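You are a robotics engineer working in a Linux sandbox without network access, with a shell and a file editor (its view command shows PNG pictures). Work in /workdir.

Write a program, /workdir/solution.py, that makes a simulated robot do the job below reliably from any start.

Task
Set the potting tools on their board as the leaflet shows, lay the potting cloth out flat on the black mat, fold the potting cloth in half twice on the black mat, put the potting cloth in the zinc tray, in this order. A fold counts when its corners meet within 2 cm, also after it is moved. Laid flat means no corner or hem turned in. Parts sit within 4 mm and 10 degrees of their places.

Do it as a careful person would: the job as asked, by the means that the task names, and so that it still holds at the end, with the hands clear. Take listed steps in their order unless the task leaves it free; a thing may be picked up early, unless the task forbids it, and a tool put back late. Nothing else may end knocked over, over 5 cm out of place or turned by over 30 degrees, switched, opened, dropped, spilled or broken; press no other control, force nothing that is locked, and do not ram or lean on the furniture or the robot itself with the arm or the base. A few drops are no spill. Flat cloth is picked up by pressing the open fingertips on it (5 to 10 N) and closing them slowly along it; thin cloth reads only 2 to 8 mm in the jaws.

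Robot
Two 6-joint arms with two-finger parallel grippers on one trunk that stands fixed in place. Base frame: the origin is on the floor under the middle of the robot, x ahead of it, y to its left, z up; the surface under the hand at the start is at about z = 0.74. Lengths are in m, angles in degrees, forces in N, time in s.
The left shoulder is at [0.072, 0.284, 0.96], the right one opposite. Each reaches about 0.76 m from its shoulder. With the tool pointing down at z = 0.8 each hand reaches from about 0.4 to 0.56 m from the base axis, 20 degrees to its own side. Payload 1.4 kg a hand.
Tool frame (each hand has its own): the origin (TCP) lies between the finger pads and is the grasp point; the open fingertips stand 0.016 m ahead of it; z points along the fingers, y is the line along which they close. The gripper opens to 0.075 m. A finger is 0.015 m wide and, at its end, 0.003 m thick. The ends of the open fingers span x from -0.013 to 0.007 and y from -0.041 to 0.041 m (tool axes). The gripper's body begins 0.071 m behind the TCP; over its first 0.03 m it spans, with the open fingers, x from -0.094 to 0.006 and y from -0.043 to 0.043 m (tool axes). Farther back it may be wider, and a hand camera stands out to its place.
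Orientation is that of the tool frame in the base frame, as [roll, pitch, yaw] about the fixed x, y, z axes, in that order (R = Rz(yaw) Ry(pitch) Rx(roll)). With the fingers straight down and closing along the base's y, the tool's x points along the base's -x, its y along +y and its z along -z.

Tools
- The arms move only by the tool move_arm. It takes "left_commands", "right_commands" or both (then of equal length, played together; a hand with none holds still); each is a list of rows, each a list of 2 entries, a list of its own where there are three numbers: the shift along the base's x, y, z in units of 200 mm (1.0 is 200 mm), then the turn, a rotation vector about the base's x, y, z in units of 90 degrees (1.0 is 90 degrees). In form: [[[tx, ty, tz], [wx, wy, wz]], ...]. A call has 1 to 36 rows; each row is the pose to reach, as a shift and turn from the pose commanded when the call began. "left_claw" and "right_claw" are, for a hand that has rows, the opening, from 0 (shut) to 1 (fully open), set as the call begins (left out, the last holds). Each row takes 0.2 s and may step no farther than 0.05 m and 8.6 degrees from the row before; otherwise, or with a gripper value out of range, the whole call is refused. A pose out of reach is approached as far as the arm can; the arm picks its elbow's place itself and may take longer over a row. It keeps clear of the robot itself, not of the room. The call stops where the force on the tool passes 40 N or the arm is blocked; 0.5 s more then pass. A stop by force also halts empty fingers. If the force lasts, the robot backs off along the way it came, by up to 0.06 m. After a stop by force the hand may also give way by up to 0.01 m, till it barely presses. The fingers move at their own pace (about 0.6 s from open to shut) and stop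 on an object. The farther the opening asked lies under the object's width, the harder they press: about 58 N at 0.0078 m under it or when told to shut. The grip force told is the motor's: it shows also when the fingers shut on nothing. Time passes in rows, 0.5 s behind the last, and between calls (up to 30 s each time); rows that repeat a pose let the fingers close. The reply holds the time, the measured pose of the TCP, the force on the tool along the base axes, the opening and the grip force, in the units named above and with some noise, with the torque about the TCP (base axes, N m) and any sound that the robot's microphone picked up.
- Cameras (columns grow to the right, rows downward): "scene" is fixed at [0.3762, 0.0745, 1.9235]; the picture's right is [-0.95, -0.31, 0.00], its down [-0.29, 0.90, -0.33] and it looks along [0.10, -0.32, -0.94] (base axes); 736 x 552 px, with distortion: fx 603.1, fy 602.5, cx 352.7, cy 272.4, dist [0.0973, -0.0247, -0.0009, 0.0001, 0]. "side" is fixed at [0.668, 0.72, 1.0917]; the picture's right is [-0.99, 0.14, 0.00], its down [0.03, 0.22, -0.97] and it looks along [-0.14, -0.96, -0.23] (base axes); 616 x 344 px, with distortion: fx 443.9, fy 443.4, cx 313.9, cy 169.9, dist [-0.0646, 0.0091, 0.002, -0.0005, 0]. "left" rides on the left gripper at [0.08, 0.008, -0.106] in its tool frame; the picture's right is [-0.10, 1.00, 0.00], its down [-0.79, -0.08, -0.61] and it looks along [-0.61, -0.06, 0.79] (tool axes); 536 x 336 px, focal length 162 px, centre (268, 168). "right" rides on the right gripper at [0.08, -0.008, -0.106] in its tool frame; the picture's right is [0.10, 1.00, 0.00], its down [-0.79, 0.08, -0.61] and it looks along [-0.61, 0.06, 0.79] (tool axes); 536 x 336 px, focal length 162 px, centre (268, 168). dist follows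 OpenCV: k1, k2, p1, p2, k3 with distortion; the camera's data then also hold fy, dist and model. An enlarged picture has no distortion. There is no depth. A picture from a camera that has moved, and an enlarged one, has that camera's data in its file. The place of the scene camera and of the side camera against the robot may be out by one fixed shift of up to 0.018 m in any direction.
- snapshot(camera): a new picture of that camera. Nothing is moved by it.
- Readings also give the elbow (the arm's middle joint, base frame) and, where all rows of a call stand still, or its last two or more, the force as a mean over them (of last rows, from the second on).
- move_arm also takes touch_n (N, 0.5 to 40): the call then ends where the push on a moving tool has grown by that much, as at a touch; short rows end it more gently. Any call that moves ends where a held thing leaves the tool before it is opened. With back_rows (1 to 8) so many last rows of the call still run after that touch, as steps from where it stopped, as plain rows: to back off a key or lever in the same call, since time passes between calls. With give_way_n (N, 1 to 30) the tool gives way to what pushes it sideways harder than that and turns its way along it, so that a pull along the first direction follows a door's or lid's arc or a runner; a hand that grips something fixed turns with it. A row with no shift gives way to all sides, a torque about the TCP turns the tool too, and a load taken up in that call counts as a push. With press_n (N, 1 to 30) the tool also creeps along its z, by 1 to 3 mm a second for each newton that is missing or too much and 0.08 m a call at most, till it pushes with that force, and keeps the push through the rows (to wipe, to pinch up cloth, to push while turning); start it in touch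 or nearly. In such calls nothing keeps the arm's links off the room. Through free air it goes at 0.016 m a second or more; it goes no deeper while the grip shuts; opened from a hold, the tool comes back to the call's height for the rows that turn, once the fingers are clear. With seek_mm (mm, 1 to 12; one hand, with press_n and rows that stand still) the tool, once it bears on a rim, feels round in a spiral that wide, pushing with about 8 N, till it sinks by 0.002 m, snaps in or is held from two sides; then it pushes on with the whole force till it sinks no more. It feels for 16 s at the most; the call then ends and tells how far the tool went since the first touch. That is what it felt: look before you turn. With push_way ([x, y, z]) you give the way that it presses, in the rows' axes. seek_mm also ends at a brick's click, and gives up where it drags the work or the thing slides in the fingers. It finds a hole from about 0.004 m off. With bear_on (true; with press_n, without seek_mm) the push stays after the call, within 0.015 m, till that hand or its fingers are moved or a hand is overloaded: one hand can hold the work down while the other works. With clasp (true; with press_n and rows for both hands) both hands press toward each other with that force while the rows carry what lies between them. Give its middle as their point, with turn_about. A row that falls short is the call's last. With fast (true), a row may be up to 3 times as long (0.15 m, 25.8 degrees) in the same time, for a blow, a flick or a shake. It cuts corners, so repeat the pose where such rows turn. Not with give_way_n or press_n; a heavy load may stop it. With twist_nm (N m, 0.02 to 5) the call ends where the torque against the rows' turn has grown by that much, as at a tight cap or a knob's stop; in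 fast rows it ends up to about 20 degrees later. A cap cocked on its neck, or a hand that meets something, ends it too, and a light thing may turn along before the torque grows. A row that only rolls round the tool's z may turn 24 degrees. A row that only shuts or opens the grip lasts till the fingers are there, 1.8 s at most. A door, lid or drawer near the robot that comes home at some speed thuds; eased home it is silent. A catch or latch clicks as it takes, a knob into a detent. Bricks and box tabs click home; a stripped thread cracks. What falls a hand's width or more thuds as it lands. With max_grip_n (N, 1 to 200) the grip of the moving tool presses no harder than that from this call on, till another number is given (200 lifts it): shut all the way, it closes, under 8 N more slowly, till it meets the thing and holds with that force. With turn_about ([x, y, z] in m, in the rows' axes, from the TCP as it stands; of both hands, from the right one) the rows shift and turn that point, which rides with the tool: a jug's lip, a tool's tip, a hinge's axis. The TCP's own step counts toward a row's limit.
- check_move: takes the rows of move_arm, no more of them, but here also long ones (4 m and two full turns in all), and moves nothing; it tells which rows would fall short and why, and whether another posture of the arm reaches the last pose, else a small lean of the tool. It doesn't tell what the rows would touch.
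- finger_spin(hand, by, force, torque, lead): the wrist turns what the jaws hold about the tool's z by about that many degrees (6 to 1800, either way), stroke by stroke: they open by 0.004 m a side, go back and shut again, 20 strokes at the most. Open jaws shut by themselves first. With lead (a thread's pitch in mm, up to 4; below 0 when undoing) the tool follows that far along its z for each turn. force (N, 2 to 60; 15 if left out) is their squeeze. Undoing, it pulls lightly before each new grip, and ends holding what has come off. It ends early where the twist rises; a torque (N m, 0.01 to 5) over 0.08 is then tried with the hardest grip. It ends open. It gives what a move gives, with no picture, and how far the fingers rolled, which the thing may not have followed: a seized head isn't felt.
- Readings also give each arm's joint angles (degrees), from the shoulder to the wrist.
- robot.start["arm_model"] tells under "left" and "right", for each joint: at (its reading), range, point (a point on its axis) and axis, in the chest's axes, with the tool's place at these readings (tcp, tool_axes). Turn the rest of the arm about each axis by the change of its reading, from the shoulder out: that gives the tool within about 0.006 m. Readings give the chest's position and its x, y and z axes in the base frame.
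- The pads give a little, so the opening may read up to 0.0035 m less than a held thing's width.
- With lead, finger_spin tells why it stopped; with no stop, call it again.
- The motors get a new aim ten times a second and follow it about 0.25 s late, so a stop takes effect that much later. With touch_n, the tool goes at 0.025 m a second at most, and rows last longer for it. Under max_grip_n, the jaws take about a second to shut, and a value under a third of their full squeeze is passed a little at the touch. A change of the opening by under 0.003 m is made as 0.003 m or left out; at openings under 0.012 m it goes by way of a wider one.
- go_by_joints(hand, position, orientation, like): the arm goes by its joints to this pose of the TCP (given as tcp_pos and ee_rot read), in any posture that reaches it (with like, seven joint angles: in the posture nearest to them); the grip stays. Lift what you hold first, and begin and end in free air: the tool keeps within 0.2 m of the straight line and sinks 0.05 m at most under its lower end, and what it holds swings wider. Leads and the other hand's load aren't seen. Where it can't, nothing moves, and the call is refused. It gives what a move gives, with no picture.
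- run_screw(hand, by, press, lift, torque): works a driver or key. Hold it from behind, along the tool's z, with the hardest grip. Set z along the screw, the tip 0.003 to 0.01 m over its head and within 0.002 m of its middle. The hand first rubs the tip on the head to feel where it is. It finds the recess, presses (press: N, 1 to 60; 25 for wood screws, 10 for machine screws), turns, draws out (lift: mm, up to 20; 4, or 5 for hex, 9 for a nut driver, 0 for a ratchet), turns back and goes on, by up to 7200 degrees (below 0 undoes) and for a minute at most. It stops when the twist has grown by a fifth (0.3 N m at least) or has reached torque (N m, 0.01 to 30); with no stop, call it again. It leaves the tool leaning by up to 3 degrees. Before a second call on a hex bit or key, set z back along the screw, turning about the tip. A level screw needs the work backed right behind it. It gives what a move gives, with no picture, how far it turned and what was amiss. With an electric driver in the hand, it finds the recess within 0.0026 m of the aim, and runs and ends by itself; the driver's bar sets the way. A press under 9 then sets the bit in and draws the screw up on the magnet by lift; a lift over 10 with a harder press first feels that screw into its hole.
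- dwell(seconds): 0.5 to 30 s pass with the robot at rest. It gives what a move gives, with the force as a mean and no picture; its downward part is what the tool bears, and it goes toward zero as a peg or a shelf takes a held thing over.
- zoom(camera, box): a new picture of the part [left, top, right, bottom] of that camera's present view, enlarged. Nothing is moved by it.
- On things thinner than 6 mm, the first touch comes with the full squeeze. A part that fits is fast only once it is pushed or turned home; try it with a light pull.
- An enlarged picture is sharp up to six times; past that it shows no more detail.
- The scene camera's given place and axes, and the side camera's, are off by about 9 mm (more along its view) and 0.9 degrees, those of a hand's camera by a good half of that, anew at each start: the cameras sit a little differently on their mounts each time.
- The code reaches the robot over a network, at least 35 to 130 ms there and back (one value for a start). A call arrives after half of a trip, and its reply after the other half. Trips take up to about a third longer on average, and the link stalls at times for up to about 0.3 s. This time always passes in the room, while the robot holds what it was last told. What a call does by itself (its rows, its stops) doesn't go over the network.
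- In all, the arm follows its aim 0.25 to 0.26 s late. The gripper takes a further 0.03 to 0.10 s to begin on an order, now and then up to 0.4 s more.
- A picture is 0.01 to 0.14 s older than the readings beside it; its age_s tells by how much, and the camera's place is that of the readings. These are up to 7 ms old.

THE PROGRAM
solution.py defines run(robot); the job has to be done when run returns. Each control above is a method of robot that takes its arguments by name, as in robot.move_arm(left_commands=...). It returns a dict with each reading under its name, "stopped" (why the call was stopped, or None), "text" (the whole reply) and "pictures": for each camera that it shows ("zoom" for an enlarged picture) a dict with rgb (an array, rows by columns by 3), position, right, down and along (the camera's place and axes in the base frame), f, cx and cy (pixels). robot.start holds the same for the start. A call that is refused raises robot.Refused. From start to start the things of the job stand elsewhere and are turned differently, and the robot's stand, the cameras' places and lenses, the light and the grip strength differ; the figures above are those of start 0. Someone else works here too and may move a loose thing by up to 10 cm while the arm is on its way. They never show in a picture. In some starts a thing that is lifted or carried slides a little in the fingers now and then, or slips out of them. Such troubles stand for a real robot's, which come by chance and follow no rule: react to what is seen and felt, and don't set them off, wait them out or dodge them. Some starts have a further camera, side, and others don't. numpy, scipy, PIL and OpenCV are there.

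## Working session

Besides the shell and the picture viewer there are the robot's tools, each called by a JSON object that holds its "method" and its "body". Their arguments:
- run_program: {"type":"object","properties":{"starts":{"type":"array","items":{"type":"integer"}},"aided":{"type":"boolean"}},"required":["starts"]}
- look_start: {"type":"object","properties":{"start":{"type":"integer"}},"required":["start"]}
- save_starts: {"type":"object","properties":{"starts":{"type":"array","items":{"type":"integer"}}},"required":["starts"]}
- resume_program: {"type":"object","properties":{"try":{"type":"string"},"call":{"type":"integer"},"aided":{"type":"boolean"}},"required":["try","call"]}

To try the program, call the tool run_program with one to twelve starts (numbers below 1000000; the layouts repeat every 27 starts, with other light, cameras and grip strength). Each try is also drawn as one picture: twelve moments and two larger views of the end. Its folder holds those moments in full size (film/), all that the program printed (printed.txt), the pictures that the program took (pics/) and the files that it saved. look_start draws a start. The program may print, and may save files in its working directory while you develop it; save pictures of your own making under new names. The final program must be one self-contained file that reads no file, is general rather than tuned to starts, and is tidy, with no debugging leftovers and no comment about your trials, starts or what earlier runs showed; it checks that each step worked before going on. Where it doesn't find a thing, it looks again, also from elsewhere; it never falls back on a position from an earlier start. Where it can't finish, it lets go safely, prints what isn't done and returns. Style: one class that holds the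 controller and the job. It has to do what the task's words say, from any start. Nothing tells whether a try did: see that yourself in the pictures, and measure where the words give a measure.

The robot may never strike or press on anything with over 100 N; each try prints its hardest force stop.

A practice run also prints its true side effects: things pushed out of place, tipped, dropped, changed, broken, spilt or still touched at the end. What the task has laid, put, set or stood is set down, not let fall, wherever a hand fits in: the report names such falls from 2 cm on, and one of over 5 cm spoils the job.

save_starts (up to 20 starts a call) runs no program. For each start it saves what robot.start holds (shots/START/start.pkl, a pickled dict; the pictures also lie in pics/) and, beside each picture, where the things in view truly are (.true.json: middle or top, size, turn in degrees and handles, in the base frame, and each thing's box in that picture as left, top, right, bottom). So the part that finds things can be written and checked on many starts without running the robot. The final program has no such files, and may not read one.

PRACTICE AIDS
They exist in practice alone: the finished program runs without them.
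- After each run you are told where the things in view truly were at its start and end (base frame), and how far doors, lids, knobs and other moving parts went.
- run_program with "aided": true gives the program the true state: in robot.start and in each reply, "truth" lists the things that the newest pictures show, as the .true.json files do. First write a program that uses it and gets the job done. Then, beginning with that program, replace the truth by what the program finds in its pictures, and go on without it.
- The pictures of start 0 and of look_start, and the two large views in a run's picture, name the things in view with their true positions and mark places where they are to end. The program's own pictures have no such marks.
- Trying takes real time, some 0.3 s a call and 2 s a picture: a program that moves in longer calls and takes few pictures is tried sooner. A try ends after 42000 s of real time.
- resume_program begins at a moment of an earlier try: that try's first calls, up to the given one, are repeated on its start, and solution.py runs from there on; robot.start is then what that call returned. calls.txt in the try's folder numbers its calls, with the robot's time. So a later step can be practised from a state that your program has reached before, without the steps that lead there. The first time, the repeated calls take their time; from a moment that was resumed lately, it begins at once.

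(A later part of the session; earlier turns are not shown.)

```bash
cd /workdir && cat src/q_fold.py
```

```text
    # ------------------------------------------------------------ folding

    def footprint_costs(self, ground, middles, u, half):
        """How unfit the mat is for a rectangle of cloth at these middles, with its first half size along u."""
        shape = box_grid((0, 0), half, 0.02)[:, :2] @ np.array([u, across(u)])
        return map_value(ground, ground.cost, np.asarray(middles)[..., None, :] + shape).mean(-1)

    def crease_grips(self, view, corners, sides, insets):
        """The ways for two hands to pinch a crease that runs from the middle of one of these sides to the opposite one."""
        halves, grips = (corners + np.roll(corners, -1, 0)) / 2, []
        for k in sides:
            u = unit(halves[k] - halves[k - 2])
            left, right = inset_point(view, halves[k], -u, insets[k]), inset_point(view, halves[k - 2], u, insets[k - 2])
            poses, cost = self.pinch_pair({"left": left, "right": right}, dict.fromkeys(HANDS, heading(across(u))), FOLD_GAP)
            grips.append(NS(u=u, middle=(left + right) / 2, reach=norm(left - right) / 2, poses=poses, cost=cost, inner={}))
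        return [grip for grip in grips if grip.cost < 50]

    def first_grips(self, view):
        return self.crease_grips(view, hem_corners(view), range(4), [HEM_INSET] * 4)

    def strip_grips(self, view, strip):
        """The ways to pinch the strip across its middle, each with the inner pinch that the hand at the open edge makes first."""
        grips, rest = self.crease_grips(view, strip.corners, (0, 2), (HEM_INSET, 0.0, RIDGE_INSET, 0.0)), RIDGE_INSET - OPEN_INSET
        for grip in grips:
            hand = min(HANDS, key=lambda h: SIDE[h] * grip.u @ strip.facing)
            grip.inner, grip.middle, grip.reach = {hand: grip.poses[hand]}, grip.middle + SIDE[hand] * grip.u * rest / 2, grip.reach + rest / 2
            T, cost = self.pinch_options(hand, grip.middle + SIDE[hand] * grip.u * grip.reach, heading(across(grip.u)), RIDGE_GAP, 0.0)
            cost += (50 * (T[:, :3, 1] @ grip.poses[hand][:3, 1] < 0)
                     + 2 * crowding(self.arms_apart({hand: T, OTHER[hand]: grip.poses[OTHER[hand]][None]}, FOLD_GAP)))
            grip.poses[hand], grip.cost = T[cost.argmin()], 0.3 * grip.cost + cost.min()
        return [grip for grip in grips if grip.cost < 50]

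    def fold_places(self, grips, run, sequel):
        """Where cloth that hangs from its crease may be laid after such a run, best first; sequel(way) rates the way that the crease comes to face."""
        ground, middles, places = self.ground_costs(), box_grid(self.mat[:2, 3], (0.14, 0.14), 0.014)[:, :2], []
        for grip, side in itertools.product(grips, (1, -1)):
            way, width = side * across(grip.u), grip.reach + HEM_INSET + 0.01
            cost = (grip.cost + sequel(way) + 8 * self.footprint_costs(ground, middles, grip.u, (width, HALF_SIDE / 2 + 0.015))
                    + 0.15 * self.footprint_costs(ground, middles - way * (run - 0.1), grip.u, (width, 0.02)) + np.linalg.norm(middles - grip.middle, axis=1))
            for h in HANDS:
                end = middles + SIDE[h] * grip.u * grip.reach + way * (HALF_SIDE / 2 - RIDGE)
                last, first = (np.linalg.norm(p - SHOULDER[h][:2], axis=1) for p in (end, end - way * (run - 0.02)))
                cost = cost + (8 * np.maximum(last - 0.5, 0) + 8 * np.maximum(first - 0.6, 0) + 8 * np.maximum(0.26 - np.minimum(last, first), 0)
                               + 15 * np.maximum(0.06 - map_value(ground, ground.room, end), 0))
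            places += [NS(cost=float(cost[k]), grip=grip, way=way, middle=middles[k]) for k in np.argsort(cost)[[0, 8, 30, 80]]]
        return sorted(places, key=lambda place: place.cost)

    def plan_folds(self, grips, route, sequel, closed=(0, 0)):
        """Ways to lift the cloth by its crease and lay it down along a route, with its closed edge the higher one; best first."""
        found, (backs, heights, tilts, slants) = [], np.array([(0, HALF_SIDE + 0.032, 0, 0), *route]).T
        for place in self.fold_places(grips, backs[1], sequel):
            grip = place.grip
            middles = np.c_[place.middle + np.outer(HALF_SIDE / 2 - RIDGE - backs, place.way), MAT_Z + heights]
            middles[0, :2] = grip.middle
            arms = grip.reach * np.c_[np.outer(np.cos(slants), grip.u), np.sin(slants) * np.sign(grip.u @ closed)]
            turns = [turn(tilt * lift_to(across(place.way), 0.0)) for tilt in tilts]
            place.plans, effort = self.plan_routes(grip.poses, {h: middles + SIDE[h] * arms for h in HANDS},
                                                   {h: [R @ grip.poses[h][:3, :3] for R in turns] for h in HANDS}, creased=True)
            place.parts = (grip.cost, place.cost, effort)  # DEV
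            place.cost += 0.2 * effort
            found += [place] if effort < 50 else []
            if len(found) == 6:
                break
        return sorted(found, key=lambda place: place.cost)

    def to_tray(self):
        return unit(self.tray[:2, 3] - self.mat[:2, 3])

    def hover_for(self, grip):
        for hand, T in grip.poses.items():
            if norm(self.where(hand) - shifted(T, 0.06 * UP)) > 0.1:
                self.travel(hand, shifted(T, 0.06 * UP), FOLD_GAP, still=2)

    def corner_rise(self, corners, k):
        """How high a corner stands: seen at a slant from the nearer hand, it juts out over the hem that runs across the view."""
        hand = min(HANDS, key=lambda h: norm(self.tip(h)[:2] - corners[k]))
        sight = lift_to(corners[k], MAT_Z) - (self.where(hand) @ MOUNT[hand])[:3, 3]
        hem, out = sorted((unit(corners[k] - corners[k - i]) for i in (1, 3)), key=lambda u: u @ sight[:2])
        near = self.look_at_cloth(hand, corners[k] - 0.04 * hem - 0.015 * out, 0.08)
        if near is None:
            return 0.0
        along, beyond = np.array([-hem, out]) @ (near.outline[plan_sample(near, near.unknown, near.outline[None])[0] == 0] - corners[k]).T
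        tip, rest = along < 0.035, (along > 0.045) & (beyond > -0.03)
        dev_near(self, near, None, corners[k])  # DEV
        if min(tip.sum(), rest.sum()) < 10:
            return 0.0
        return (beyond[tip].max() - np.median(beyond[rest])) / max(out @ sight[:2] / -sight[2] - 0.4, 0.4)

    def first_folds(self, view):
        """Ways to make the first fold, best first. A corner that stands up is best put in the lower layer, where it is held down."""
        corners, grips = hem_corners(view), self.first_grips(view)
        self.hover_for(min(grips, key=lambda grip: grip.cost))
        rises = np.array([self.corner_rise(corners, k) for k in range(4)])
        dev_rises(self, corners, rises)  # DEV
        return self.plan_folds(grips, FIRST_FOLD, lambda way: 150 * np.clip(rises - 0.007, 0, 0.02) @ ((corners - view.middle) @ way < 0)
                               - 0.2 * way @ self.to_tray())

    def second_folds(self, view, strip):
        return self.plan_folds(self.strip_grips(view, strip), SECOND_FOLD,
                               lambda way: 0.5 * way[0] - 0.3 * unit(way + strip.facing) @ self.to_tray(), strip.facing)

    def strip_places(self, middles, yaws, margin):
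        """The best few of these middles for the strip's second fold, for each of the ways that it may face; with their costs."""
        ground, places = self.ground_costs(), []
        reach = np.max([np.linalg.norm(middles - SHOULDER[h][:2], axis=1) for h in HANDS], 0)
        for facing in map(direction, yaws):
            cost = (6 * self.footprint_costs(ground, middles, facing, (HALF_SIDE / 2 + 0.01, HALF_SIDE + 0.01))
                    - 0.3 * facing @ self.to_tray() + 1.5 * facing[0] ** 2 + 5 * np.maximum(reach - 0.46, 0))
            for k in np.argsort(cost)[:25:8]:
                points = middles[k] + np.outer([HALF_SIDE / 2 - HEM_INSET, RIDGE_INSET - HALF_SIDE / 2 + margin], facing)
                grip = 0.6 * min(self.pinch_pair(dict(zip(HANDS, points[::s])), dict.fromkeys(HANDS, heading(across(facing))), FOLD_GAP)[1] for s in (1, -1))
                places.append(NS(cost=cost[k] + grip, middle=middles[k], yaw=heading(facing), grip=grip))
        return sorted(places, key=lambda place: place.cost)

    def steer_strip(self, strip, places):
        """Draws the strip by a corner, as the first of the strokes that bring it at the least cost to a good one of these places."""
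        ground, counts = self.ground_costs(), (17, 17, 49)
        origin, steps = np.r_[self.mat[:2, 3] - 0.16, heading(strip.facing) - 2.4], np.array([0.02, 0.02, 0.1])
        states = np.vstack([origin + steps * np.indices(counts).reshape(3, -1).T, [*strip.middle, heading(strip.facing)]])
        points = placed(np.array([flat_pose(x, y, 0.0, yaw) for x, y, yaw in states]), box_grid((0, 0), (HALF_SIDE / 2, HALF_SIDE), 0.06))
        lying = 0.1 * map_value(ground, ground.cost, points).mean(1) + 2.5 * np.maximum(0.02 - map_value(ground, ground.free, points).min(1), 0)
        amiss = np.min([0.15 * place.cost + 2 * np.maximum(np.abs(wrap(states[:, 2] - place.yaw)) - 0.05, 0)
                        + 4 * np.maximum(np.linalg.norm(states[:, :2] - place.middle, axis=1) - 0.02, 0)
                        for place in places if place.cost < places[0].cost + 0.5], 0)
        *tips, after = strip_pulls(states)
        reach = np.min([np.max([np.linalg.norm(p[..., :2] - SHOULDER[h][:2], axis=2) for p in tips], 0) for h in HANDS], 0)
        effort = 0.04 + np.interp(reach, [0.58, 0.62, 0.64], [0, 0.03, 3])
        effort += sum(map_value(ground, 3 * np.maximum(0.03 - ground.room, 0) + 0.03 * ground.cost, p) for p in tips)
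        cells, value = np.moveaxis((after - origin) / steps, 2, 0), lying + amiss
        for _ in range(7):
            ratings = effort + ndimage.map_coordinates(value[:-1].reshape(counts), cells, order=1, mode="nearest")
            value = lying + np.minimum(amiss, ratings.min(1))
        return any(self.draw_cloth(tips[0][-1, k, :2], (tips[1] - tips[0])[-1, k, :2]) for k in np.argsort(ratings[-1])[:25])

    def arrange_strip(self, closed):
        """Turns and straightens the strip until both hands can take it across its middle; gives the view and the strip, or None."""
        places = self.strip_places(box_grid(self.mat[:2, 3], (0.14, 0.14), 0.014)[:, :2], heading(closed) + np.radians(range(-120, 121, 10)), 0.004)
        for attempt in range(16):
            view = self.cloth_in_sight()
            strip = view and oblong(view, closed)
            if not strip or not 0.4 < view.share < 0.56:
                return None
            closed, short = strip.facing, CLOTH_SIDE + 0.003 - strip.sides[[0, 2]]
            here, best = self.strip_places(strip.middle[None], [heading(closed)], 0.0)[0], places[0]
            flaw = max(*short, *strip.ragged[[0, 2]], 0.7 * strip.skew)
            dev_strip(self, view, strip, flaw, here, best)  # DEV
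            if attempt == 15 and flaw < 0.02:
                return view, strip
            if flaw < 0.035 and (here.grip > best.grip + 1.2 or here.cost > best.cost + 0.7 + 0.03 * attempt ** 2):
                self.steer_strip(strip, places)
            elif flaw > 0.008 + 0.0004 * attempt:
                k = 2 * int(short.argmax())
                ends = sorted(((k, k + 1), (k + 1, k)), key=lambda e: (strip.corners[e[0]] - strip.corners[e[1]]) @ (strip.middle - best.middle))
                any(self.draw_cloth(strip.corners[i] + 0.04 * unit(strip.middle - strip.corners[i]) + 0.01 * unit(strip.corners[3 - i] - strip.corners[i]),
                                    (0.015 + flaw) * unit(strip.corners[i] - strip.corners[other])) for i, other in ends)
            else:
                return view, strip
        return None

    def grip_ridge(self, hand, T):
        """Brings the parted fingers, clear of the mat, to a pose astride a ridge of cloth and shuts them; tells whether they hold two layers."""
        self.follow({hand: [shifted(T, 0.001 * UP)]}, 0.015)
        self.settle(hand, T, 0.002, 2)
        self.work_jaws([hand], 0, 2, max_grip_n=25)
        log('   ridge', hand, self.gap(hand))  # DEV
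        return TWO_LAYERS < self.gap(hand) < WAD

    def raise_ridge(self, grip):
        """Pinches the strip at its closed edge, where alone a pinch raises both layers; tells whether the hand holds it."""
        hand, = set(HANDS) - set(grip.inner)
        held = self.pinch({hand: grip.poses[hand]}, FOLD_GAP, 0.03, 0.003)
        if not held:
            self.let_go([hand], FOLD_GAP)
        return held

    def follow_ridge(self, grip):
        """Takes the raised ridge with the other hand and follows it outward to the open edge; tells whether that hand holds both layers."""
        (hand, T), = grip.inner.items()
        first = OTHER[hand]
        self.follow({hand: [shifted(T, 0.045 * UP)]}, claws={hand: RIDGE_GAP})
        self.settle(hand, shifted(T, 0.045 * UP), 0.002, 2)
        if not self.grip_ridge(hand, shifted(T, 0.005 * UP)):
            lifted = self.where(first)
            self.follow({first: [lifted, shifted(lifted, 0.025 * UP)], hand: [shifted(T, 0.005 * UP)] * 2}, 0.01, claws={hand: RIDGE_GAP})
            self.grip_ridge(hand, shifted(T, 0.003 * UP))
            self.follow({first: [lifted]}, 0.015)
        if self.gap(hand) < TWO_LAYERS:
            return False
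        self.follow({hand: [shifted(T, 0.03 * UP), shifted(T, 0.01 * UP)]}, 0.015)
        self.work_jaws([hand], 0.022)
        return self.grip_ridge(hand, shifted(grip.poses[hand], 0.007 * UP))

    def aim_fold(self, view, places):
        """Takes the hands over the crease for the first passable place and aims them by their own cameras; gives that place, or None."""
        for place in places:
            grip = place.grip
            self.hover_for(grip)
            if self.passable({h: [T, *place.plans[h]] for h, T in grip.poses.items()}):
                dev_place(self, place)  # DEV
                shifts = {h: self.cloth_shift(h, view, apply(T, FINGERTIP)[:2]) for h, T in grip.poses.items()}
                if any(shift is None for shift in shifts.values()):
                    break
                grip.poses = {h: shifted(T, lift_to(shifts[h], 0.0)) for h, T in grip.poses.items()}
                grip.inner = {h: shifted(T, lift_to(sum(shifts.values()) / 2, 0.0)) for h, T in grip.inner.items()}
                return place
        return None

    def fold(self, place, held):
        """Lifts the cloth, if both hands hold its crease, and lays it at a place; tells whether they held it all the way."""
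        dev_ridge(self, None, place, None)  # DEV
        if not held or max(map(self.gap, HANDS)) > WAD:
            self.let_go(HANDS, FOLD_GAP)
            return False
        held = not self.follow(place.plans, 0.03, free=False) and all(map(self.holds_cloth, HANDS))
        dev_laid(self)  # DEV
        self.release_crease(HANDS)
        return held

    def release_crease(self, hands):
        """Opens a little and draws the fingers back off the crease."""
        if max(self.tip(h)[2] for h in hands) > MAT_Z + 0.03:
            return self.put_down()
        self.work_jaws(hands, 0.016)
        back = {h: shifted(self.where(h), 0.004 * UP - 0.035 * self.where(h)[:3, 2]) for h in hands}
        return self.follow({h: [T, shifted(T, 0.05 * UP)] for h, T in back.items()}, 0.02, still=0)

    def fold_once(self):
        """Lays the cloth out flat and folds it in half; gives the way that the crease faces, or None."""
        for _ in range(4):
            view = self.lay_flat()
            if view is None:
                break
            dev_stage(self, 'flat')  # DEV
            place = self.aim_fold(view, self.first_folds(view))
            if place and self.fold(place, self.pinch(place.grip.poses, FOLD_GAP, 0.012, 0.003)):
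                return place.way
        return None

    def fold_again(self, closed):
        """Folds the strip, whose crease faces this way, in half; gives the ways that both creases face, or None.

        A ridge that was raised in vain has shifted one layer on the other, so there is no second one."""
        dev_stage(self, 'fold1', closed)  # DEV
        for _ in range(3):
            view, strip = self.arrange_strip(closed) or (None, None)
            if strip is None:
                break
            dev_stage(self, 'strip', strip.facing)  # DEV
            closed, place = strip.facing, self.aim_fold(view, self.second_folds(view, strip))
            if place and self.raise_ridge(place.grip):
                return (closed, place.way) if self.fold(place, self.follow_ridge(place.grip)) else None
        return None

    # ------------------------------------------------------------ taking the folded cloth to the tray

    def aim_packet(self, creases):
        """Turns the folded cloth until its closed corner points at the tray; gives how it lies then, or None if it is not folded."""
        for attempt in range(5):
            packet = folded_packet(self.cloth_in_sight(), creases)
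            if packet is None:
                break
            swing = wrap(heading(self.tray[:2, 3] - packet.middle) - heading(sum(packet.creases)))
            dev_packet(self, packet.view, packet, swing)  # DEV
            if abs(swing) < 0.3 or attempt == 4:
                break
            swing = next((s for s in np.clip(swing, -1.4, 1.4) * np.array([1, 0.6, 0.3]) if self.draw_cloth(packet.middle, np.zeros(2), s, WIDE_GAP)), 0.0)
            creases = turned(packet.creases, 0.55 * swing)
        return packet

    def plan_tow(self, point, inward, by):
        """How one hand, tilted toward the folded cloth, takes its crease at a point and tows it, low, over the rim into the tray.

        Where the tray is far off, the hand turns on the way and keeps to the tray's near side."""
        best = NS(cost=math.inf)
        for swing, tilt, hand in itertools.product((0.0, 0.3, -0.3, 0.6, -0.6), (0.7, 0.45, 0.15), HANDS):
            end = point + by - 0.05 * abs(swing) * unit(point + by - SHOULDER[hand][:2])
            route = [*lift_to([point + 0.04 * unit(by), end - 0.03 * unit(by)], MAT_Z + TOW_HEIGHT), lift_to(end, TRAY_Z + 0.009)]
            poses, costs = self.pinch_options(hand, point, heading(inward), TOW_GAP, 0.0, [pose(p=0.03 * UP - 0.03 * tilt * inward)],
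                                              MAT_Z + 0.005 + 0.01 * tilt, tilt * np.cross(inward, UP))
            costs += 6 * abs(swing) + 7 * (0.7 - tilt) + 50 * (lowest(poses, TOW_GAP, 0.025) < MAT_Z + 0.006)
            for half in np.split(np.arange(len(poses)), 2):
                k = half[costs[half].argmin()]
                if costs[k] < min(best.cost, 50):
                    axes = [turn(s * swing * UP) @ poses[k, :3, :3] for s in (0, 1, 1)]
                    plans, cost = self.plan_routes({hand: poses[k]}, {hand: route}, {hand: axes}, creased=True)
                    if cost < 50 and costs[k] + 0.2 * cost < best.cost:
                        best = NS(cost=costs[k] + 0.2 * cost, hand=hand, pose=poses[k], plans=plans, run=0.025 * tilt, swing=swing)
        return best

    def scoop(self, hand, T, inward, run):
        """Slides the parted fingers this far inward round a crease and shuts them: higher if they stick on the mat, deeper if they miss a layer."""
        for depth in (0.0, 0.005):
            goal = shifted(T, depth * (inward - 0.4 * UP))
            before = shifted(goal, -run * inward)
            self.work_jaws([hand], TOW_GAP)
            for station, step in ((shifted(before, 0.025 * UP), 0.02), (before, 0.012), (goal, 0.008)):
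                self.follow({hand: [station]}, step)
                self.settle(hand, station, 0.002, 2)
            self.work_jaws([hand], 0, 2, max_grip_n=25)
            if self.gap(hand) > WAD:
                self.settle(hand, shifted(goal, 0.003 * UP), 0.001, 2)
                self.work_jaws([hand], 0, 2, max_grip_n=25)
            log('   tow grip', self.gap(hand), np.round((self.tip(hand) - apply(goal, FINGERTIP)) * 1e3, 1)); dev_scoop(self, hand)  # DEV
            if self.gap(hand) > 0.004:
                break

    def tow(self, packet, aside, attempt):
        """Takes the folded cloth this far from its closed corner and tows it into the tray; gives the ways that its creases face then, or None.

        The first attempts leave off sooner where the hand's camera or the jaws raise a doubt."""
        k = int((packet.corners[1] - packet.corners[0]) @ packet.creases[0] > 0)
        apex, along, back = packet.corners[k], packet.corners[1 - k] - packet.corners[k], packet.corners[3 - k] - packet.corners[k]
        point = apex + unit(back) * np.clip(norm(back) - HALF_SIDE + RIDGE - 0.008, 0.004, 0.012) + aside * unit(along)
        by, inward = self.tray[:2, 3] - packet.middle, lift_to(unit(across(along) * (across(along) @ back)), 0.0)
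        plan = self.plan_tow(point, inward, by + 0.015 * unit(by))
        log('   tow', plan.cost, plan.cost < 50 and (plan.hand, plan.run), 'size', packet.sides)  # DEV
        if plan.cost >= 50:
            self.draw_cloth(apex + 0.07 * unit(packet.middle - apex), 0.09 * unit(unit(by) * (norm(by) > 0.4) + 0.5 * unit(-apex)), gap=RIDGE_GAP)
            return None
        hand = plan.hand
        self.travel(hand, shifted(plan.pose, 0.05 * UP), RIDGE_GAP, still=2)
        shift = self.cloth_shift(hand, packet.view, point)
        if shift is None and attempt == 0:
            return None
        self.scoop(hand, plan.pose if shift is None else shifted(plan.pose, lift_to(shift / 2, 0.0)), inward, plan.run)
        if not (TWO_LAYERS if attempt < 4 else ONE_LAYER) < self.gap(hand) < WAD:
            self.let_go([hand], RIDGE_GAP)
            return None
        self.follow(plan.plans, 0.025, free=False)
        dev_laid(self)  # DEV
        held = self.holds_cloth(hand)
        self.release_crease([hand])
        return turned(packet.creases, plan.swing * held)

    def settle_in_tray(self, creases):
        """Slides the folded cloth off the tray's rim, square into its middle; gives how it lies once it is inside, or None."""
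        for attempt in range(4):
            self.park()
            self.track_furniture(self.picture("scene"))
            packet = folded_packet(self.look_at_cloth("scene", self.tray[:2, 3], 0.3), creases)
            if packet is None:
                break
            margin = (TRAY_HALF - np.abs(apply(inverse(self.tray), lift_to(packet.view.outline, TRAY_Z))[:, :2])).min()
            dev_tray(self, packet, margin)  # DEV
            if margin > (0.026, 0.016, 0.008, 0.004)[attempt]:
                return packet
            if attempt == 3 or norm(packet.middle - self.tray[:2, 3]) > 0.11:
                break
            swing = 0.8 * ((heading(self.tray[:, 0]) - heading(packet.facing) + math.pi / 4) % (math.pi / 2) - math.pi / 4)
            self.draw_cloth(packet.middle, self.tray[:2, 3] - packet.middle, swing, WIDE_GAP, TRAY_Z + 0.002)
            creases = turned(packet.creases, 0.55 * swing)
        return None

    def stow_cloth(self, creases, slip):
        """Brings the folded cloth, whose creases face these ways, into the tray; tells whether it lies there with no more slip than this."""
        dev_stage(self, 'fold2', creases)  # DEV
        if dev_redo(self): return False  # DEV
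        for attempt, aside in enumerate((0.03, 0.03, 0.03, 0.045, 0.06, 0.03, 0.045)):
            packet = self.aim_packet(creases)
            if packet is None or (attempt == 0 and packet.slip > slip):
                break
            creases = self.tow(packet, aside, attempt)
            stowed, creases = creases and self.settle_in_tray(creases), creases or packet.creases
            if stowed:
                return stowed.slip <= slip
        return False
```

```bash
cd /workdir && cat t162.py; echo ------; cat t130.py; echo ------; cat src/r_job.py; cat exp/p1.py; cat fin.sh
```

```text
exec(open('t130.py').read().split('\nif __name__')[0])
D=((0.325, 0.202, 0, 0), (0.315, 0.182, 0, 0), (0.16, 0.148, 0, 0), (0.09, 0.118, 0, 0), (0.055, 0.085, 0.1, 0),(0.02, 0.037, 0.8, 0), (0.0, 0.0095, 0.8, 0))
for i in eval(sys.argv[1]):
    j=ready(i,0)
    C=j.best_square(rect(j.mat[:2,3],direction(heading(j.mat[:,0])),HALF_SIDE,HALF_SIDE));v=synth(j,C)
    g=j.first_grips(v);o=[]
    for R in (FIRST_FOLD,D):
        for s in (1,-1):
            P=j.plan_folds(g,R,lambda w:5*(s*w[0]<0));p=P and P[0]
            o.append('%4d %.1f(%.0f) x%+d'%(np.degrees(heading(p.way)),p.cost,p.parts[2],1e3*(p.middle-j.mat[:2,3])[0]) if p else 'none')
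    print(i,j.mat[:2,3].round(2),' | '.join(o),flush=True)
------
# planning-only run of folds and strip steering over layouts
exec(open('t115.py').read().split('\nif __name__')[0])
def synth(j,C):
    grid=plan_points(j.mat[:2,3],.36);n=len(grid);m=cv2.fillPoly(np.zeros((n,n),np.uint8),[np.round((C-grid[0,0])/PLAN_STEP).astype(np.int32)],1)
    tones=np.dstack([.2*m,-.3*m,4.5+0*m]).astype(np.float32);return cloth_view(grid[0,0],tones,np.zeros((n,n),bool))
def ready(i,seed=0):
    j=jittered(i,seed);j.poses={x.name:j.board@x.seat for x in KIT};j.heap=[]
    def drag(by): j.tray=shifted(j.tray,by)
    j.drag_tray=drag;j.clear_tray();return j
def rect(mid,way,a,b): return np.array([mid+way*a*x+across(way)*b*y for x,y in ((1,1),(-1,1),(-1,-1),(1,-1))])
def dev_strip(*a): pass
def one(i,seed):
    j=ready(i,seed);rng=np.random.default_rng(seed+i)
    C=j.best_square(rect(j.mat[:2,3],direction(heading(j.mat[:,0])+rng.normal(0,.1)),HALF_SIDE,HALF_SIDE))+rng.normal(0,.01,2);v=synth(j,C)
    g=j.crease_grips(v,hem_corners(v),range(4),[HEM_INSET]*4)
    if not g: return 'NO GRIP'
    bad=direction(rng.uniform(0,6.3));P=j.plan_folds(g,FIRST_FOLD,lambda w:.9*(w@bad<0)-.2*w@j.to_tray())
    if not P: return 'NO FOLD'
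    p=P[0];S=NS(T=flat_pose(*p.middle,0,heading(p.way)),n=[]);base=lift_to(rect(np.zeros(2),np.r_[1.,0],HALF_SIDE/2,HALF_SIDE),0.)
    j.cloth_in_sight=lambda:synth(j,apply(S.T,base)[:,:2])
    def stroke(hand,T,by,gap,swing):
        pt=apply(inverse(S.T),apply(T,FINGERTIP)*[1,1,0]);mx,my,sw=towed(pt[:2],(lift_to(by*rng.uniform(.85,1),0.)@S.T[:3,:3])[:2]);S.T=S.T@flat_pose(mx,my,0,sw*rng.uniform(.85,1.1))
        S.n.append('%s%.0f'%(hand[0],norm(by)*1e3));S.front=min(getattr(S,'front',1),apply(inverse(j.table_frame())@S.T,base)[:,0].min()+MAT_HALF[0])
    j.stroke=stroke;t0=time.time();r=j.arrange_strip(p.way);s='f1 %.1f way %d: %s front %.0f (%.0fs)'%(p.cost,np.degrees(heading(p.way)),' '.join(S.n),getattr(S,'front',0)*1e3,time.time()-t0)
    if not r: return s+' NO STRIP'
    Q=j.second_folds(*r);return s+(' f2 %.1f way %d'%(Q[0].cost,np.degrees(heading(Q[0].way))) if Q else ' NO FOLD2')
if __name__=='__main__':
  for i in eval(sys.argv[1]):
    for seed in eval(sys.argv[2]): print(i,seed,one(i,seed),flush=True)
------

    # ------------------------------------------------------------ the job

    def take_bearings(self):
        """Finds mat, board and tray, with the arms farther back if they hide them, and measures the arms against them; tells whether it could."""
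        for parking, least in zip(PARKINGS[[0, 2, 3, 2, 0]], (0.75, 0.7, 0.6, 0.4, 0.4)):
            self.parking = dict.fromkeys(HANDS, parking)
            self.park()
            if self.survey(self.picture("scene"), least):
                self.parking = dict.fromkeys(HANDS, PARKED)
                self.park()
                self.calibrate()
                self.review()
                return True
        return False

    def fill_board(self):
        self.clear_board()
        return self.set_tools()

    def put_cloth_away(self):
        """Lays the cloth out, folds it twice and puts it in the tray; it begins anew where a step has not worked."""
        self.clear_tray()
        dev_stage(self, 'items')  # DEV
        for slip in (0.0115, 0.013, 0.014, 0.015, 0.016):
            closed = self.fold_once()
            creases = None if closed is None else self.fold_again(closed)
            if creases is not None and self.stow_cloth(creases, slip):
                return True
        return False

    def leave_off(self):
        """Sets down what the hands hold, opens them and takes them clear."""
        self.put_down()
        for hand in HANDS:
            if self.reading[hand + "_grip_force"] > 3 and self.gap(hand) > 0.03:
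                self.carry({hand: [lift_to(self.tip(hand), MAT_Z + 0.035)]}, free=False)
                self.let_go([hand], FULL_GAP)
        self.park()

    def attempt(self, step):
        """Takes a step and tells whether it worked; after a refused call or a picture that makes no sense it is begun anew."""
        for count in range(3):
            try:
                if count:
                    self.leave_off()
                return step()
            except (self.robot.Refused, ValueError, IndexError, cv2.error) as trouble:
                print("Interrupted:", trouble)
                log('INTERRUPTED', traceback.format_exc()[-900:])  # DEV
        return False

    def perform(self):
        """Takes the steps in their order until one fails; gives those that are not done."""
        steps = {"finding mat, board and tray": self.take_bearings, "setting the tools on their board": self.fill_board,
                 "laying out and folding the cloth and putting it in the tray": self.put_cloth_away}
        undone = list(itertools.dropwhile(lambda name: self.attempt(steps[name]), steps))
        if self.homes and not self.attempt(self.return_furniture):
            undone.append("putting board and tray back in their places")
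        self.attempt(self.leave_off)
        return undone
_stage=dev_stage
def dev_stage(j,name,arg=None):
    _stage(j,name,arg)
    if name=='items' and not hasattr(j,'t_items'): j.t_items=j.reading['clock'];j.robot._cap[0]=max(min(j.t_items+1700,2550),j.t_items+1200)
    if name=='fold1' and not getattr(j,'once',0): j.once=1;j.robot._cap[0]=max(j.robot._cap[0],j.reading['clock']+550)
def may_redo(j): return False and not hasattr(j,'redone') and j.robot._cap[0]-j.reading['clock']>600
def dev_redo(j):
    if may_redo(j) and int(j.reading['clock']*10)%4==0 and abs(wrap(4*heading(j.mat[:,0])))<1.5: j.redone=1;log('FORCED REDO from mat');return True
_stow=PottingJob.stow_cloth
def stow(j,*a):
    r=_stow(j,*a);log('STOWED',r,pairs(j))
    if r and may_redo(j): j.redone=1;log('FORCED REDO from tray');return False
    return r
PottingJob.stow_cloth=stow
_attempt=PottingJob.attempt
def attempt(j,step):
    for _ in range(3):
        try: return _attempt(j,step)
        except TimeoutError: raise
        except Exception: log('BUG',traceback.format_exc()[-900:]);j.leave_off()
PottingJob.attempt=attempt
def run(robot):
    j=PottingJob(Counted(robot));j.keep=0;j.robot._cap[0]=1500
    log('UNDONE',guarded(j.perform));guarded(dev_done,j)
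#!/bin/bash
cd /workdir; cat src/[a-z]_*.py | grep -v '# DEV$' > ${1:-solution.py}; python names.py ${1:-solution.py} x | grep -v "unused local"
```

```bash
cd /workdir && cat exp/devhead.py; echo -----; cat exp/plib.py
```

```text
import pickle, time, glob, os
from PIL import Image
np.set_printoptions(precision=3, suppress=True, linewidth=200)
LOG = open('dev.txt', 'w')
def log(*a):
    print(*a, file=LOG); LOG.flush()
def slim(cam):
    return {k: v for k, v in vars(cam).items() if k not in ('image', 'tones', 'maps')}
def things(r):
    return {t['name']: t for t in r['truth']}
class Counted:
    def __init__(s, robot):
        s._cap = [3200]; s._r = robot; s.start = robot.start; s.Refused = robot.Refused; s.n = 0; s.real = {}; s.truth = {t['name']: t for t in robot.start.get('truth', [])}
    def __getattr__(s, k):
        f = getattr(s._r, k)
        def g(**a):
            s.n += 1
            t0 = time.time(); r = f(**a); key = k + ('P' if 'press_n' in a else ''); s.real[key] = s.real.get(key, 0) + time.time() - t0
            if r.get('clock',0)>getattr(s,'_cap',[1e9])[0]: s._cap[0]+=60;raise TimeoutError
            if r.get('truth'): s.truth.update({t['name']: t for t in r['truth']})
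            if r.get('stopped'): log('   [stop]', s.n, r['stopped'][:70])
            if 'short' in r.get('text',''): i=r['text'].index('short');log('   [short]',s.n,r['text'][max(0,i-80):i+120].replace('\n',' '))
            return r
        return g
def ck_key(r): return 'ck_%.1f_%.3f_%.3f' % (r['clock'], r['left_tcp_pos'][0], r['right_tcp_pos'][1])
def checkpoint(j, name=''):
    j.reading = j.robot.dwell(seconds=0.5)
    d = {k: v for k, v in vars(j).items() if k not in ('robot', 'reading', 'sightings')}
    d['_n'] = j.robot.n; d['_pos'] = (j.reading['clock'], j.reading['left_tcp_pos'], j.reading['right_tcp_pos'])
    pickle.dump(d, open('ck_%d.pkl' % j.robot.n, 'wb')); log('CHECKPOINT', name, 'call', j.robot.n, 'clock', j.reading['clock'])
def restore(robot):
    r = robot.start; best = None
    for f in sorted(glob.glob('/workdir/runs/*/ck_*.pkl'))[::-1][:400]:
        d = pickle.load(open(f, 'rb')); c, l, rr = d['_pos']
        e = abs(c - r['clock']) * .01 + norm(np.subtract(l, r['left_tcp_pos'])) + norm(np.subtract(rr, r['right_tcp_pos']))
        if best is None or e < best[0]: best = (e, d, f)
        if e < 3e-4: break
    log('restored', best[2], best[0])
    j = PottingJob.__new__(PottingJob); vars(j).update(best[1]); j.robot = Counted(robot); j.robot.n = j._n; j.reading = r
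    j.aim_lost=dict.fromkeys(HANDS,True);vars(j).setdefault('rolls',{});vars(j).setdefault('handled',set())
    if j.band['left'].ndim==1: j.band={h:np.tile(FRICTION_BAND,(2,1)) for h in HANDS}
    return j
def ortho_view(cam, T, half, res):
    xs = np.arange(-half, half, res) + res / 2
    X, Y = np.meshgrid(xs, xs[::-1]); return sample(cam.rgb, project(cam, apply(T, np.stack([X, Y, 0 * X], -1))))
def box_round(cam, P, margin=8):
    u = project(cam, P); lo = u.min(0) - margin; hi = u.max(0) + margin; h, w = cam.rgb.shape[:2]
    return [max(0, lo[0]), max(0, lo[1]), min(w, hi[0]), min(h, hi[1])]
FRAMES = []
def frame(im, label=''):
    im = np.ascontiguousarray(im); cv2.putText(im, str(label), (4, 16), 0, .55, (255, 255, 0), 1)
    Image.fromarray(im).save('f_%03d.png' % len(FRAMES)); FRAMES.append(label)
-----
import traceback
VIEWS=[]
def tcloth(j): return j.robot.truth.get('potting cloth') if hasattr(j.robot,'truth') else None
def keepv(j,v,tag,**more):
    k='%03d_%s'%(len(VIEWS),tag);VIEWS.append(k)
    pickle.dump(dict(origin=v.origin,tones=v.tones.astype(np.float16),unk=np.packbits(v.unk),rgb=cv2.imencode('.png',v.rgb)[1],truth=tcloth(j),mat=j.mat,tmat=getattr(j.robot,'truth',{}).get('black mat'),scene=j.scene_pose,**more),open('v_%s.pkl'%k,'wb'));return k
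def tshort(j):
    t=tcloth(j)
    if not t: return ''
    C=np.array(t['own_corners']);return 'open %.2f tshort %s z %s'%(t['lies_open'],np.round(376-np.linalg.norm(C-np.roll(C,1,0),axis=1)*1e3).astype(int).tolist(),np.round(C[:,2]*1e3-742).astype(int).tolist())
def dev_smooth(j,v,s,astray):
    log('SMOOTH',keepv(j,v,'smooth'),'share %.3f flaw %.0f astray %.0f'%(v.share,s.flaw*1e3,astray*1e3),*[np.round(x*1e3).astype(int).tolist() for x in (s.missing,s.notches,s.short,s.slack[:2])],tshort(j),'t %.0f'%j.reading['clock'])
def dev_round(j,v,g):
    log('ROUND',keepv(j,v,'round',marks=[x.point for x in (g or {}).values()]),'share %.2f'%v.share,g and {h:'%.1f'%x.hem for h,x in g.items()},tshort(j),'t %.0f n %d'%(j.reading['clock'],j.robot.n))
def dev_near(j,near,view,point): keepv(j,near,'near',point=point)
def dev_hang(j): pass
def dev_laid(j):
    j.robot.snapshot(camera='left');log('   laid',pairs(j))
def pairs(j):
    t=tcloth(j)
    if not t: return ''
    C=np.array(t['own_corners']);return {'%d%d'%(a,b):np.round((C[b]-C[a])*1e3).astype(int).tolist() for a,b in itertools.combinations(range(4),2) if norm(C[a]-C[b])<.12}
def dev_place(j,p): j.flat_truth=true_corners(j).copy();log('   fold: grip %d mid %s way %d %s'%(np.degrees(heading(p.grip.u)),p.middle,np.degrees(heading(p.way)),np.round(p.parts,1)),'tilt',[round(np.degrees(np.arcsin(abs(p.plans[h][-1][2,1])))) for h in HANDS])
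def dev_ridge(j,view,place,shifts):
    ref=keepv(j,view,'ref');C0=np.array(j.flat_truth);g=place.grip
    for h in HANDS:
        p=g.middle+SIDE[h]*g.reach*g.u;v=j.look_at_cloth(h,p,.2)
        if v: keepv(j,v,'lift',hand=h,T=j.where(h),ref=ref,point=p,way=place.way,shift=shifts[h],u=g.u)
    log('   hems moved',np.round((true_corners(j)-C0)[:,:2]@place.way*1e3))
def folded_view(j,tag,near=None):
    j.park();j.track_furniture(j.picture('scene'));v=j.look_at_cloth('scene',near);w=j.look_at_cloth('scene',v.middle,.24 if v.share>.35 else .16)
    log('FOLD',keepv(j,w,tag),'share %.3f'%w.share,pairs(j),'top',(tcloth(j) or {}).get('top_z'),'t %.0f n %d'%(j.reading['clock'],j.robot.n));return w
def offset(j): return j.mat[:2,3]-np.array(j.robot.truth['black mat']['top'][:2]) if 'black mat' in j.robot.truth else np.zeros(2)
def tpose(j,n):
    t=j.robot.truth.get(n);return t and (np.round(np.array(t['centre'][:2])*1e3).tolist(),t['yaw'])
def guarded(f,*a):
    try: return f(*a)
    except Exception: log('CRASH',traceback.format_exc()[-900:])
def dev_strip(j,v,s,flaw,here,best): log('STRIP',keepv(j,v,'strip'),'share %.3f flaw %.0f'%(v.share,flaw*1e3),*[np.round(x*1e3).astype(int).tolist() for x in (s.sides,s.ragged,s.skew)],'facing %d here %.1f/%.1f best %.1f/%.1f swing %d by %s'%(np.degrees(heading(s.facing)),here.cost,here.grip,best.cost,best.grip,np.degrees(wrap(best.yaw-here.yaw)),best.middle-s.middle),pairs(j))
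def dev_tray(j,P,m): v=P.view;log('TRAYED',keepv(j,v,'tray'),'share %.3f margin %.0f slip %.0f'%(v.share,m*1e3,P.slip*1e3),pairs(j),'t %.0f n %d'%(j.reading['clock'],j.robot.n))
def dev_packet(j,v,P,swing): log('PACKET',keepv(j,v,'packet'),'share %.3f'%v.share,np.round(P.sides*1e3).astype(int).tolist(),'swing %d slip %.0f'%(np.degrees(swing),P.slip*1e3),pairs(j))
def tray_name(j): return 'zinc tray' if 'zinc tray' in j.robot.truth else 'kit tray'
def dev_stage(j,name,arg=None):
    j.stage=(name,arg)
    if name=='items':
        log('ITEMS',[dev_seat(j,it)[5:] for it in KIT],'intr %.3f %.3f'%(j.intrusion(j.board,BOARD_HALF),j.intrusion(j.tray,TRAY_HALF)),j.strayed('board'),j.strayed('tray'))
    if name in('fold1','fold2'):
        v=folded_view(j,name);sidepic(j,name,np.r_[v.middle,MAT_Z],.13)
    checkpoint(j,name);times(j)
def dev_done(j):
    j.picture('scene');log('END',[dev_seat(j,it)[5:] for it in KIT],j.strayed('board'),j.strayed('tray'),pairs(j));times(j)
def dev_pinch(j,h,T):
    if tcloth(j): log('   corner dist',np.round(np.linalg.norm(true_corners(j)[:,:2]+offset(j)-apply(T,FINGERTIP)[:2],axis=1)*1e3).astype(int).tolist())
def dev_fetched(j,g):
    v=j.look_at_cloth()
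    if v: log('   fetched',keepv(j,v,'round',marks=[x.point for x in g.values()]))
def restore_from(robot,f):
    d=pickle.load(open(f,'rb'));j=PottingJob.__new__(PottingJob);vars(j).update(d);j.robot=Counted(robot);j.reading=robot.start;j.aim_lost=dict.fromkeys(HANDS,True);j.parking=getattr(j,'parking',dict.fromkeys(HANDS,PARKED));j.first_seen={};j.heap=[];j.spreads=iter(range(45));return j
def landing_pics(j,label):
    ims=[]
    for h in HANDS:
        c=j.zoom_on(h,j.tip(h)+np.array([[x,y,z] for x in(-.05,.05) for y in(-.05,.05) for z in(-.03,.01)]));ims.append(cv2.resize(c.rgb,(round(220*c.rgb.shape[1]/c.rgb.shape[0]),220),interpolation=cv2.INTER_AREA))
    m=(j.tip('left')+j.tip('right'))/2
    for name in('scene','side'):
        if name in j.gains:
            c=camera_of(j.robot.snapshot(camera=name)['pictures'][name]) if name=='side' else j.scene
            r=j.picture(name,box_round(c,np.vstack([box_corners(j.tip(h),.04) for h in HANDS]),0)).rgb;s=min(220/r.shape[0],330/r.shape[1]);r=cv2.resize(r,None,fx=s,fy=s,interpolation=cv2.INTER_AREA)
            ims.append(np.pad(r,((0,220-r.shape[0]),(0,0),(0,0))))
    im=np.hstack(ims)[:,:1300];frame(np.pad(im,((0,0),(0,1300-im.shape[1]),(0,0))),label)
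def landing_log(j,label,way):
    j.robot.snapshot(camera='left');C=true_corners(j);o=[]
    for h in HANDS:
        p=j.tip(h);d=C+np.r_[offset(j),0]-p;k=np.linalg.norm(d,axis=1).argmin();o.append('tip x %.0f z %.0f corner ahead %.0f z %.0f'%(p[:2]@way*1e3,(p[2]-MAT_Z)*1e3,d[k,:2]@way*1e3,C[k,2]*1e3-742))
    log('   ',label,' | '.join(o))
def dev_place(j,p):
    if not tcloth(j): return log('   fold: grip %d mid %s way %d %s'%(np.degrees(heading(p.grip.u)),p.middle,np.degrees(heading(p.way)),np.round(p.parts,1)))
    C=j.flat_truth=true_corners(j).copy();trail=[i for i in range(4) if (C[i,:2]-C[:,:2].mean(0))@p.way<0];lead=[i for i in range(4) if i not in trail]
    if p.grip.inner:
        tops=getattr(j,'tops',None)
        if tops: j.order=sorted(trail,key=lambda i:i not in tops)+sorted(lead,key=lambda i:i in tops)
        else: j.order=sorted(trail,key=lambda i:-C[i,2]);j.order+=sorted(lead,key=lambda i:(i-j.order[0])%2)
        j.axes2=np.array([p.way,SIDE[list(p.grip.inner)[0]]*p.grip.u])
    else: j.tops=trail;j.order=None
    log('   fold: grip %d mid %s way %d %s'%(np.degrees(heading(p.grip.u)),p.middle,np.degrees(heading(p.way)),np.round(p.parts,1)),'tilt',*[[int(np.degrees(math.atan2(-T[:2,2]@p.way,-T[2,2]))) for T in p.plans[h][-7::3]] for h in HANDS],'open',p.grip.inner and list(p.grip.inner),pairs(j))
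def pairs(j):
    t=tcloth(j)
    if not t: return ''
    C=np.array(t['own_corners']);D=np.linalg.norm(C[:,None]-C,axis=2)
    if D.max()<.12 and getattr(j,'order',None):
        R=(C[j.order,:2]-C[j.order[2],:2])@j.axes2.T
        return 'LAYERS s %s out %s z %s MAX %.0f ADJ %.0f'%(*[np.round(x*1e3).astype(int).tolist() for x in (R[:,0],R[:,1],C[j.order,2]-.742)],D.max()*1e3,max(D[i,i-1] for i in range(4))*1e3)
    return {'%d%d'%(a,b):np.round((C[b]-C[a])*1e3).astype(int).tolist() for a,b in itertools.combinations(range(4),2) if D[a,b]<.12}
def dev_ridge(j,view,place,shifts):
    if tcloth(j): j.robot.snapshot(camera='left');log('   hems moved',np.round((true_corners(j)-j.flat_truth)[j.order or slice(4),:2]@place.way*1e3),[j.gap(h) for h in HANDS])
def dev_rises(j,c,r):
    C=true_corners(j) if tcloth(j) else None
    log('   rises',np.round(r*1e3),C is not None and [round(C[np.linalg.norm(C[:,:2]+offset(j)-p,axis=1).argmin(),2]*1e3-742) for p in c],np.round(c[:,0],2))
def dev_scoop(j,h):
    c=j.zoom_on(h,j.tip(h)+np.array([[x,y,z] for x in(-.05,.05) for y in(-.05,.05) for z in(-.01,.02)]));Image.fromarray(c.rgb).save('scoop_%d.png'%j.robot.n);log('    ',pairs(j))

def dev_redo(j): return False
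```

```bash
cd /workdir && cp -r src tmp/src_c34a && sed -i 's/def drag(by):/def drag(by,*a):/' t130.py && python - <<'E'
from ed import *
sub('src/e_cloth_vision.py','''SECOND_FOLD = (''','''DRAWN_FOLD = ((0.325, 0.202, 0, 0), (0.315, 0.182, 0, 0), (0.16, 0.148, 0, 0), (0.09, 0.118, 0, 0), (0.055, 0.085, 0.1, 0),
              (0.02, 0.037, 0.8, 0), (0.0, 0.0095, 0.8, 0))
SECOND_FOLD = (''')
sub('src/q_fold.py','''        """Ways to make the first fold, best first. A corner that stands up is best put in the lower layer, where it is held down."""''',
'''        """Ways to make the first fold, best first. A corner that stands up is best drawn out flat in the lower layer, where it is held down."""''')
sub('src/q_fold.py','''        return self.plan_folds(grips, FIRST_FOLD, lambda way: 150 * np.clip(rises - 0.007, 0, 0.02) @ ((corners - view.middle) @ way < 0)
                               - 0.2 * way @ self.to_tray())
''','''        for route in (DRAWN_FOLD, FIRST_FOLD) if rises.max() > 0.003 else (FIRST_FOLD,):
            yield from self.plan_folds(grips, route, lambda way: 150 * np.clip(rises - 0.007, 0, 0.02) @ ((corners - view.middle) @ way < 0)
                                       - 0.2 * way @ self.to_tray())
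''')
sub('src/q_fold.py','0.03 * attempt ** 2','0.03 * max(attempt - 5, 0) ** 2')
E
cat t115.py | head -30; cat t159.py; (timeout 200 python t162.py "[2,3,4,6]" > tmp/a1.txt &) ; timeout 200 python t162.py "[5,8,13,17]"; cat tmp/a1.txt
```

```text
# faithful planning-only run of the items stage, with a jittered layout
exec(open('t29.py').read().split("if __name__")[0]);VERB=False
def ground(j):
    grid=box_grid(j.mat[:2,3],(.6,.6),.01,MAT_Z);F=apply(inverse(j.table_frame()),grid)
    bare=(j.floor_under(grid)<MAT_Z)&(F[:,0]>-.235)&(F[:,0]<.27)&(distance_to(j.heap[0],grid)>0)&(distance_to(solid(pose(p=PLATFORM[0]),PLATFORM[1]+[0,0,.2]),grid)>0)
    for parts in j.item_solids().values():
        for s in parts: bare&=distance_to(solid(s.T,s.half+[0,0,.2],s.radius),grid)>0
    j.ground=NS(origin=grid[0,:2],room=ndimage.distance_transform_edt(bare.reshape(121,121))*.01)
def jittered(i,seed):
    j,t=setup(i);rng=np.random.default_rng(seed)
    M=pose(p=np.r_[rng.normal(0,.007,2),0]*(seed>0));j.mat,j.board,j.tray=M@j.mat,M@j.board,M@j.tray;j.poses={k:M@P for k,P in j.poses.items()}
    j.homes={'board':j.board,'tray':j.tray};j.note=''
    def shove(p):
        k=np.argmax(np.abs(unit(p.by)@j.board[:3,:2])/BOARD_HALF);n=j.board[:3,k];by=p.by
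        if seed: by=(n*(n@by)+rng.uniform(0,1)*(by-n*(n@by)))*(1-rng.uniform(-.002,.008)/norm(by))
        j.board=shifted(j.board,by);j.note+='[%s] '%np.round(by[:2]@j.table_frame()[:2,:2]*1e3)
    def pull(p): j.board=shifted(j.board,p.by);j.note+='pull '
    j.shove,j.pull=shove,pull;j.clear_board();return j
def items(j):
    tries={it.name:0 for it in KIT};out=[]
    while True:
        waiting=[it for it in KIT if it.name not in j.seated and tries[it.name]<2]
        if not waiting: return out
        it=min(waiting,key=lambda it:(it.step,tries[it.name]));tries[it.name]+=1;s=it.name[0:2]+':';ground(j)
        for k in range(4):
            m=j.plan_move(it,relay_cost=2+2*k)
            if m is None: s+='NONE';break
            s+='%s%.0f '%(m.hand[0].upper() if m.final else m.hand[0],m.cost);j.poses[it.name]=flat_pose(*m.target[:3,3],heading(m.target[:,0]))
            if m.final: j.seated.add(it.name);j.poses[it.name]=j.board@it.seat;break
        out.append(s.strip())
import glob,re,numpy as np
for f in sorted(glob.glob('runs/0[789]*/dev.txt')):
    L=open(f).read().split('\n')
    for i,l in enumerate(L):
        if l.startswith('   rises'):
            a=re.findall(r'\[([^\]]*)\]',l)
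            if len(a)<3: continue
            r=np.array(a[0].split(),float);z=np.array(a[1].split(','),float);x=np.array(a[2].split(),float)
            fo=next((m for m in L[i:i+8] if 'fold: grip' in m),None);F=next((m for m in L[i:i+25] if m.startswith('FOLD')),None)
            if not fo or not F: continue
            way=float(re.search(r'way (-?\d+)',fo)[1]);lower=(x-x.mean())*np.cos(np.radians(way))
            if z.max()>=8:
                F2=next((m for m in L[i:i+120] if m.startswith('FOLD') and 'fold2' in m),'')
                print(f[5:-8],' '.join('%s z%d(r%d)'%('LOW' if lower[k]>0 else 'UP ',z[k],r[k]) for k in range(4) if z[k]>=8),re.search(r'\{.*\}',F)[0],F2[F2.find('MAX'):][:14])
            else: print(f[5:-8],'-',re.search(r'\{.*\}',F)[0])
5 [0.39 0.05]    0 1.7(8) x+70 |  179 1.4(7) x+0 |    0 2.7(10) x+98 |  179 1.9(9) x-14
8 [0.38 0.24]  -44 1.8(8) x+14 |  135 2.4(12) x+42 |  -44 2.4(10) x+28 |  135 3.9(15) x+0
13 [0.44 0.  ]    0 1.5(8) x+14 |  179 1.5(7) x+0 |    0 2.8(10) x+42 |  179 1.8(9) x-27
17 [ 0.49 -0.05]    0 1.8(8) x-28 |  179 1.4(7) x-84 |    0 3.3(12) x+14 |  179 1.7(8) x-97
2 [0.39 0.15]    0 2.2(9) x+70 |  179 1.7(8) x+56 |    0 3.1(10) x+70 |  179 2.1(9) x-14
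3 [0.39 0.15]    0 2.2(9) x+70 |  179 1.7(8) x+14 |    0 3.1(10) x+70 |  179 2.1(9) x-28
4 [0.54 0.1 ]    0 2.3(10) x-55 |  179 1.7(7) x-97 |    0 4.1(13) x+14 |  179 2.4(9) x-111
```

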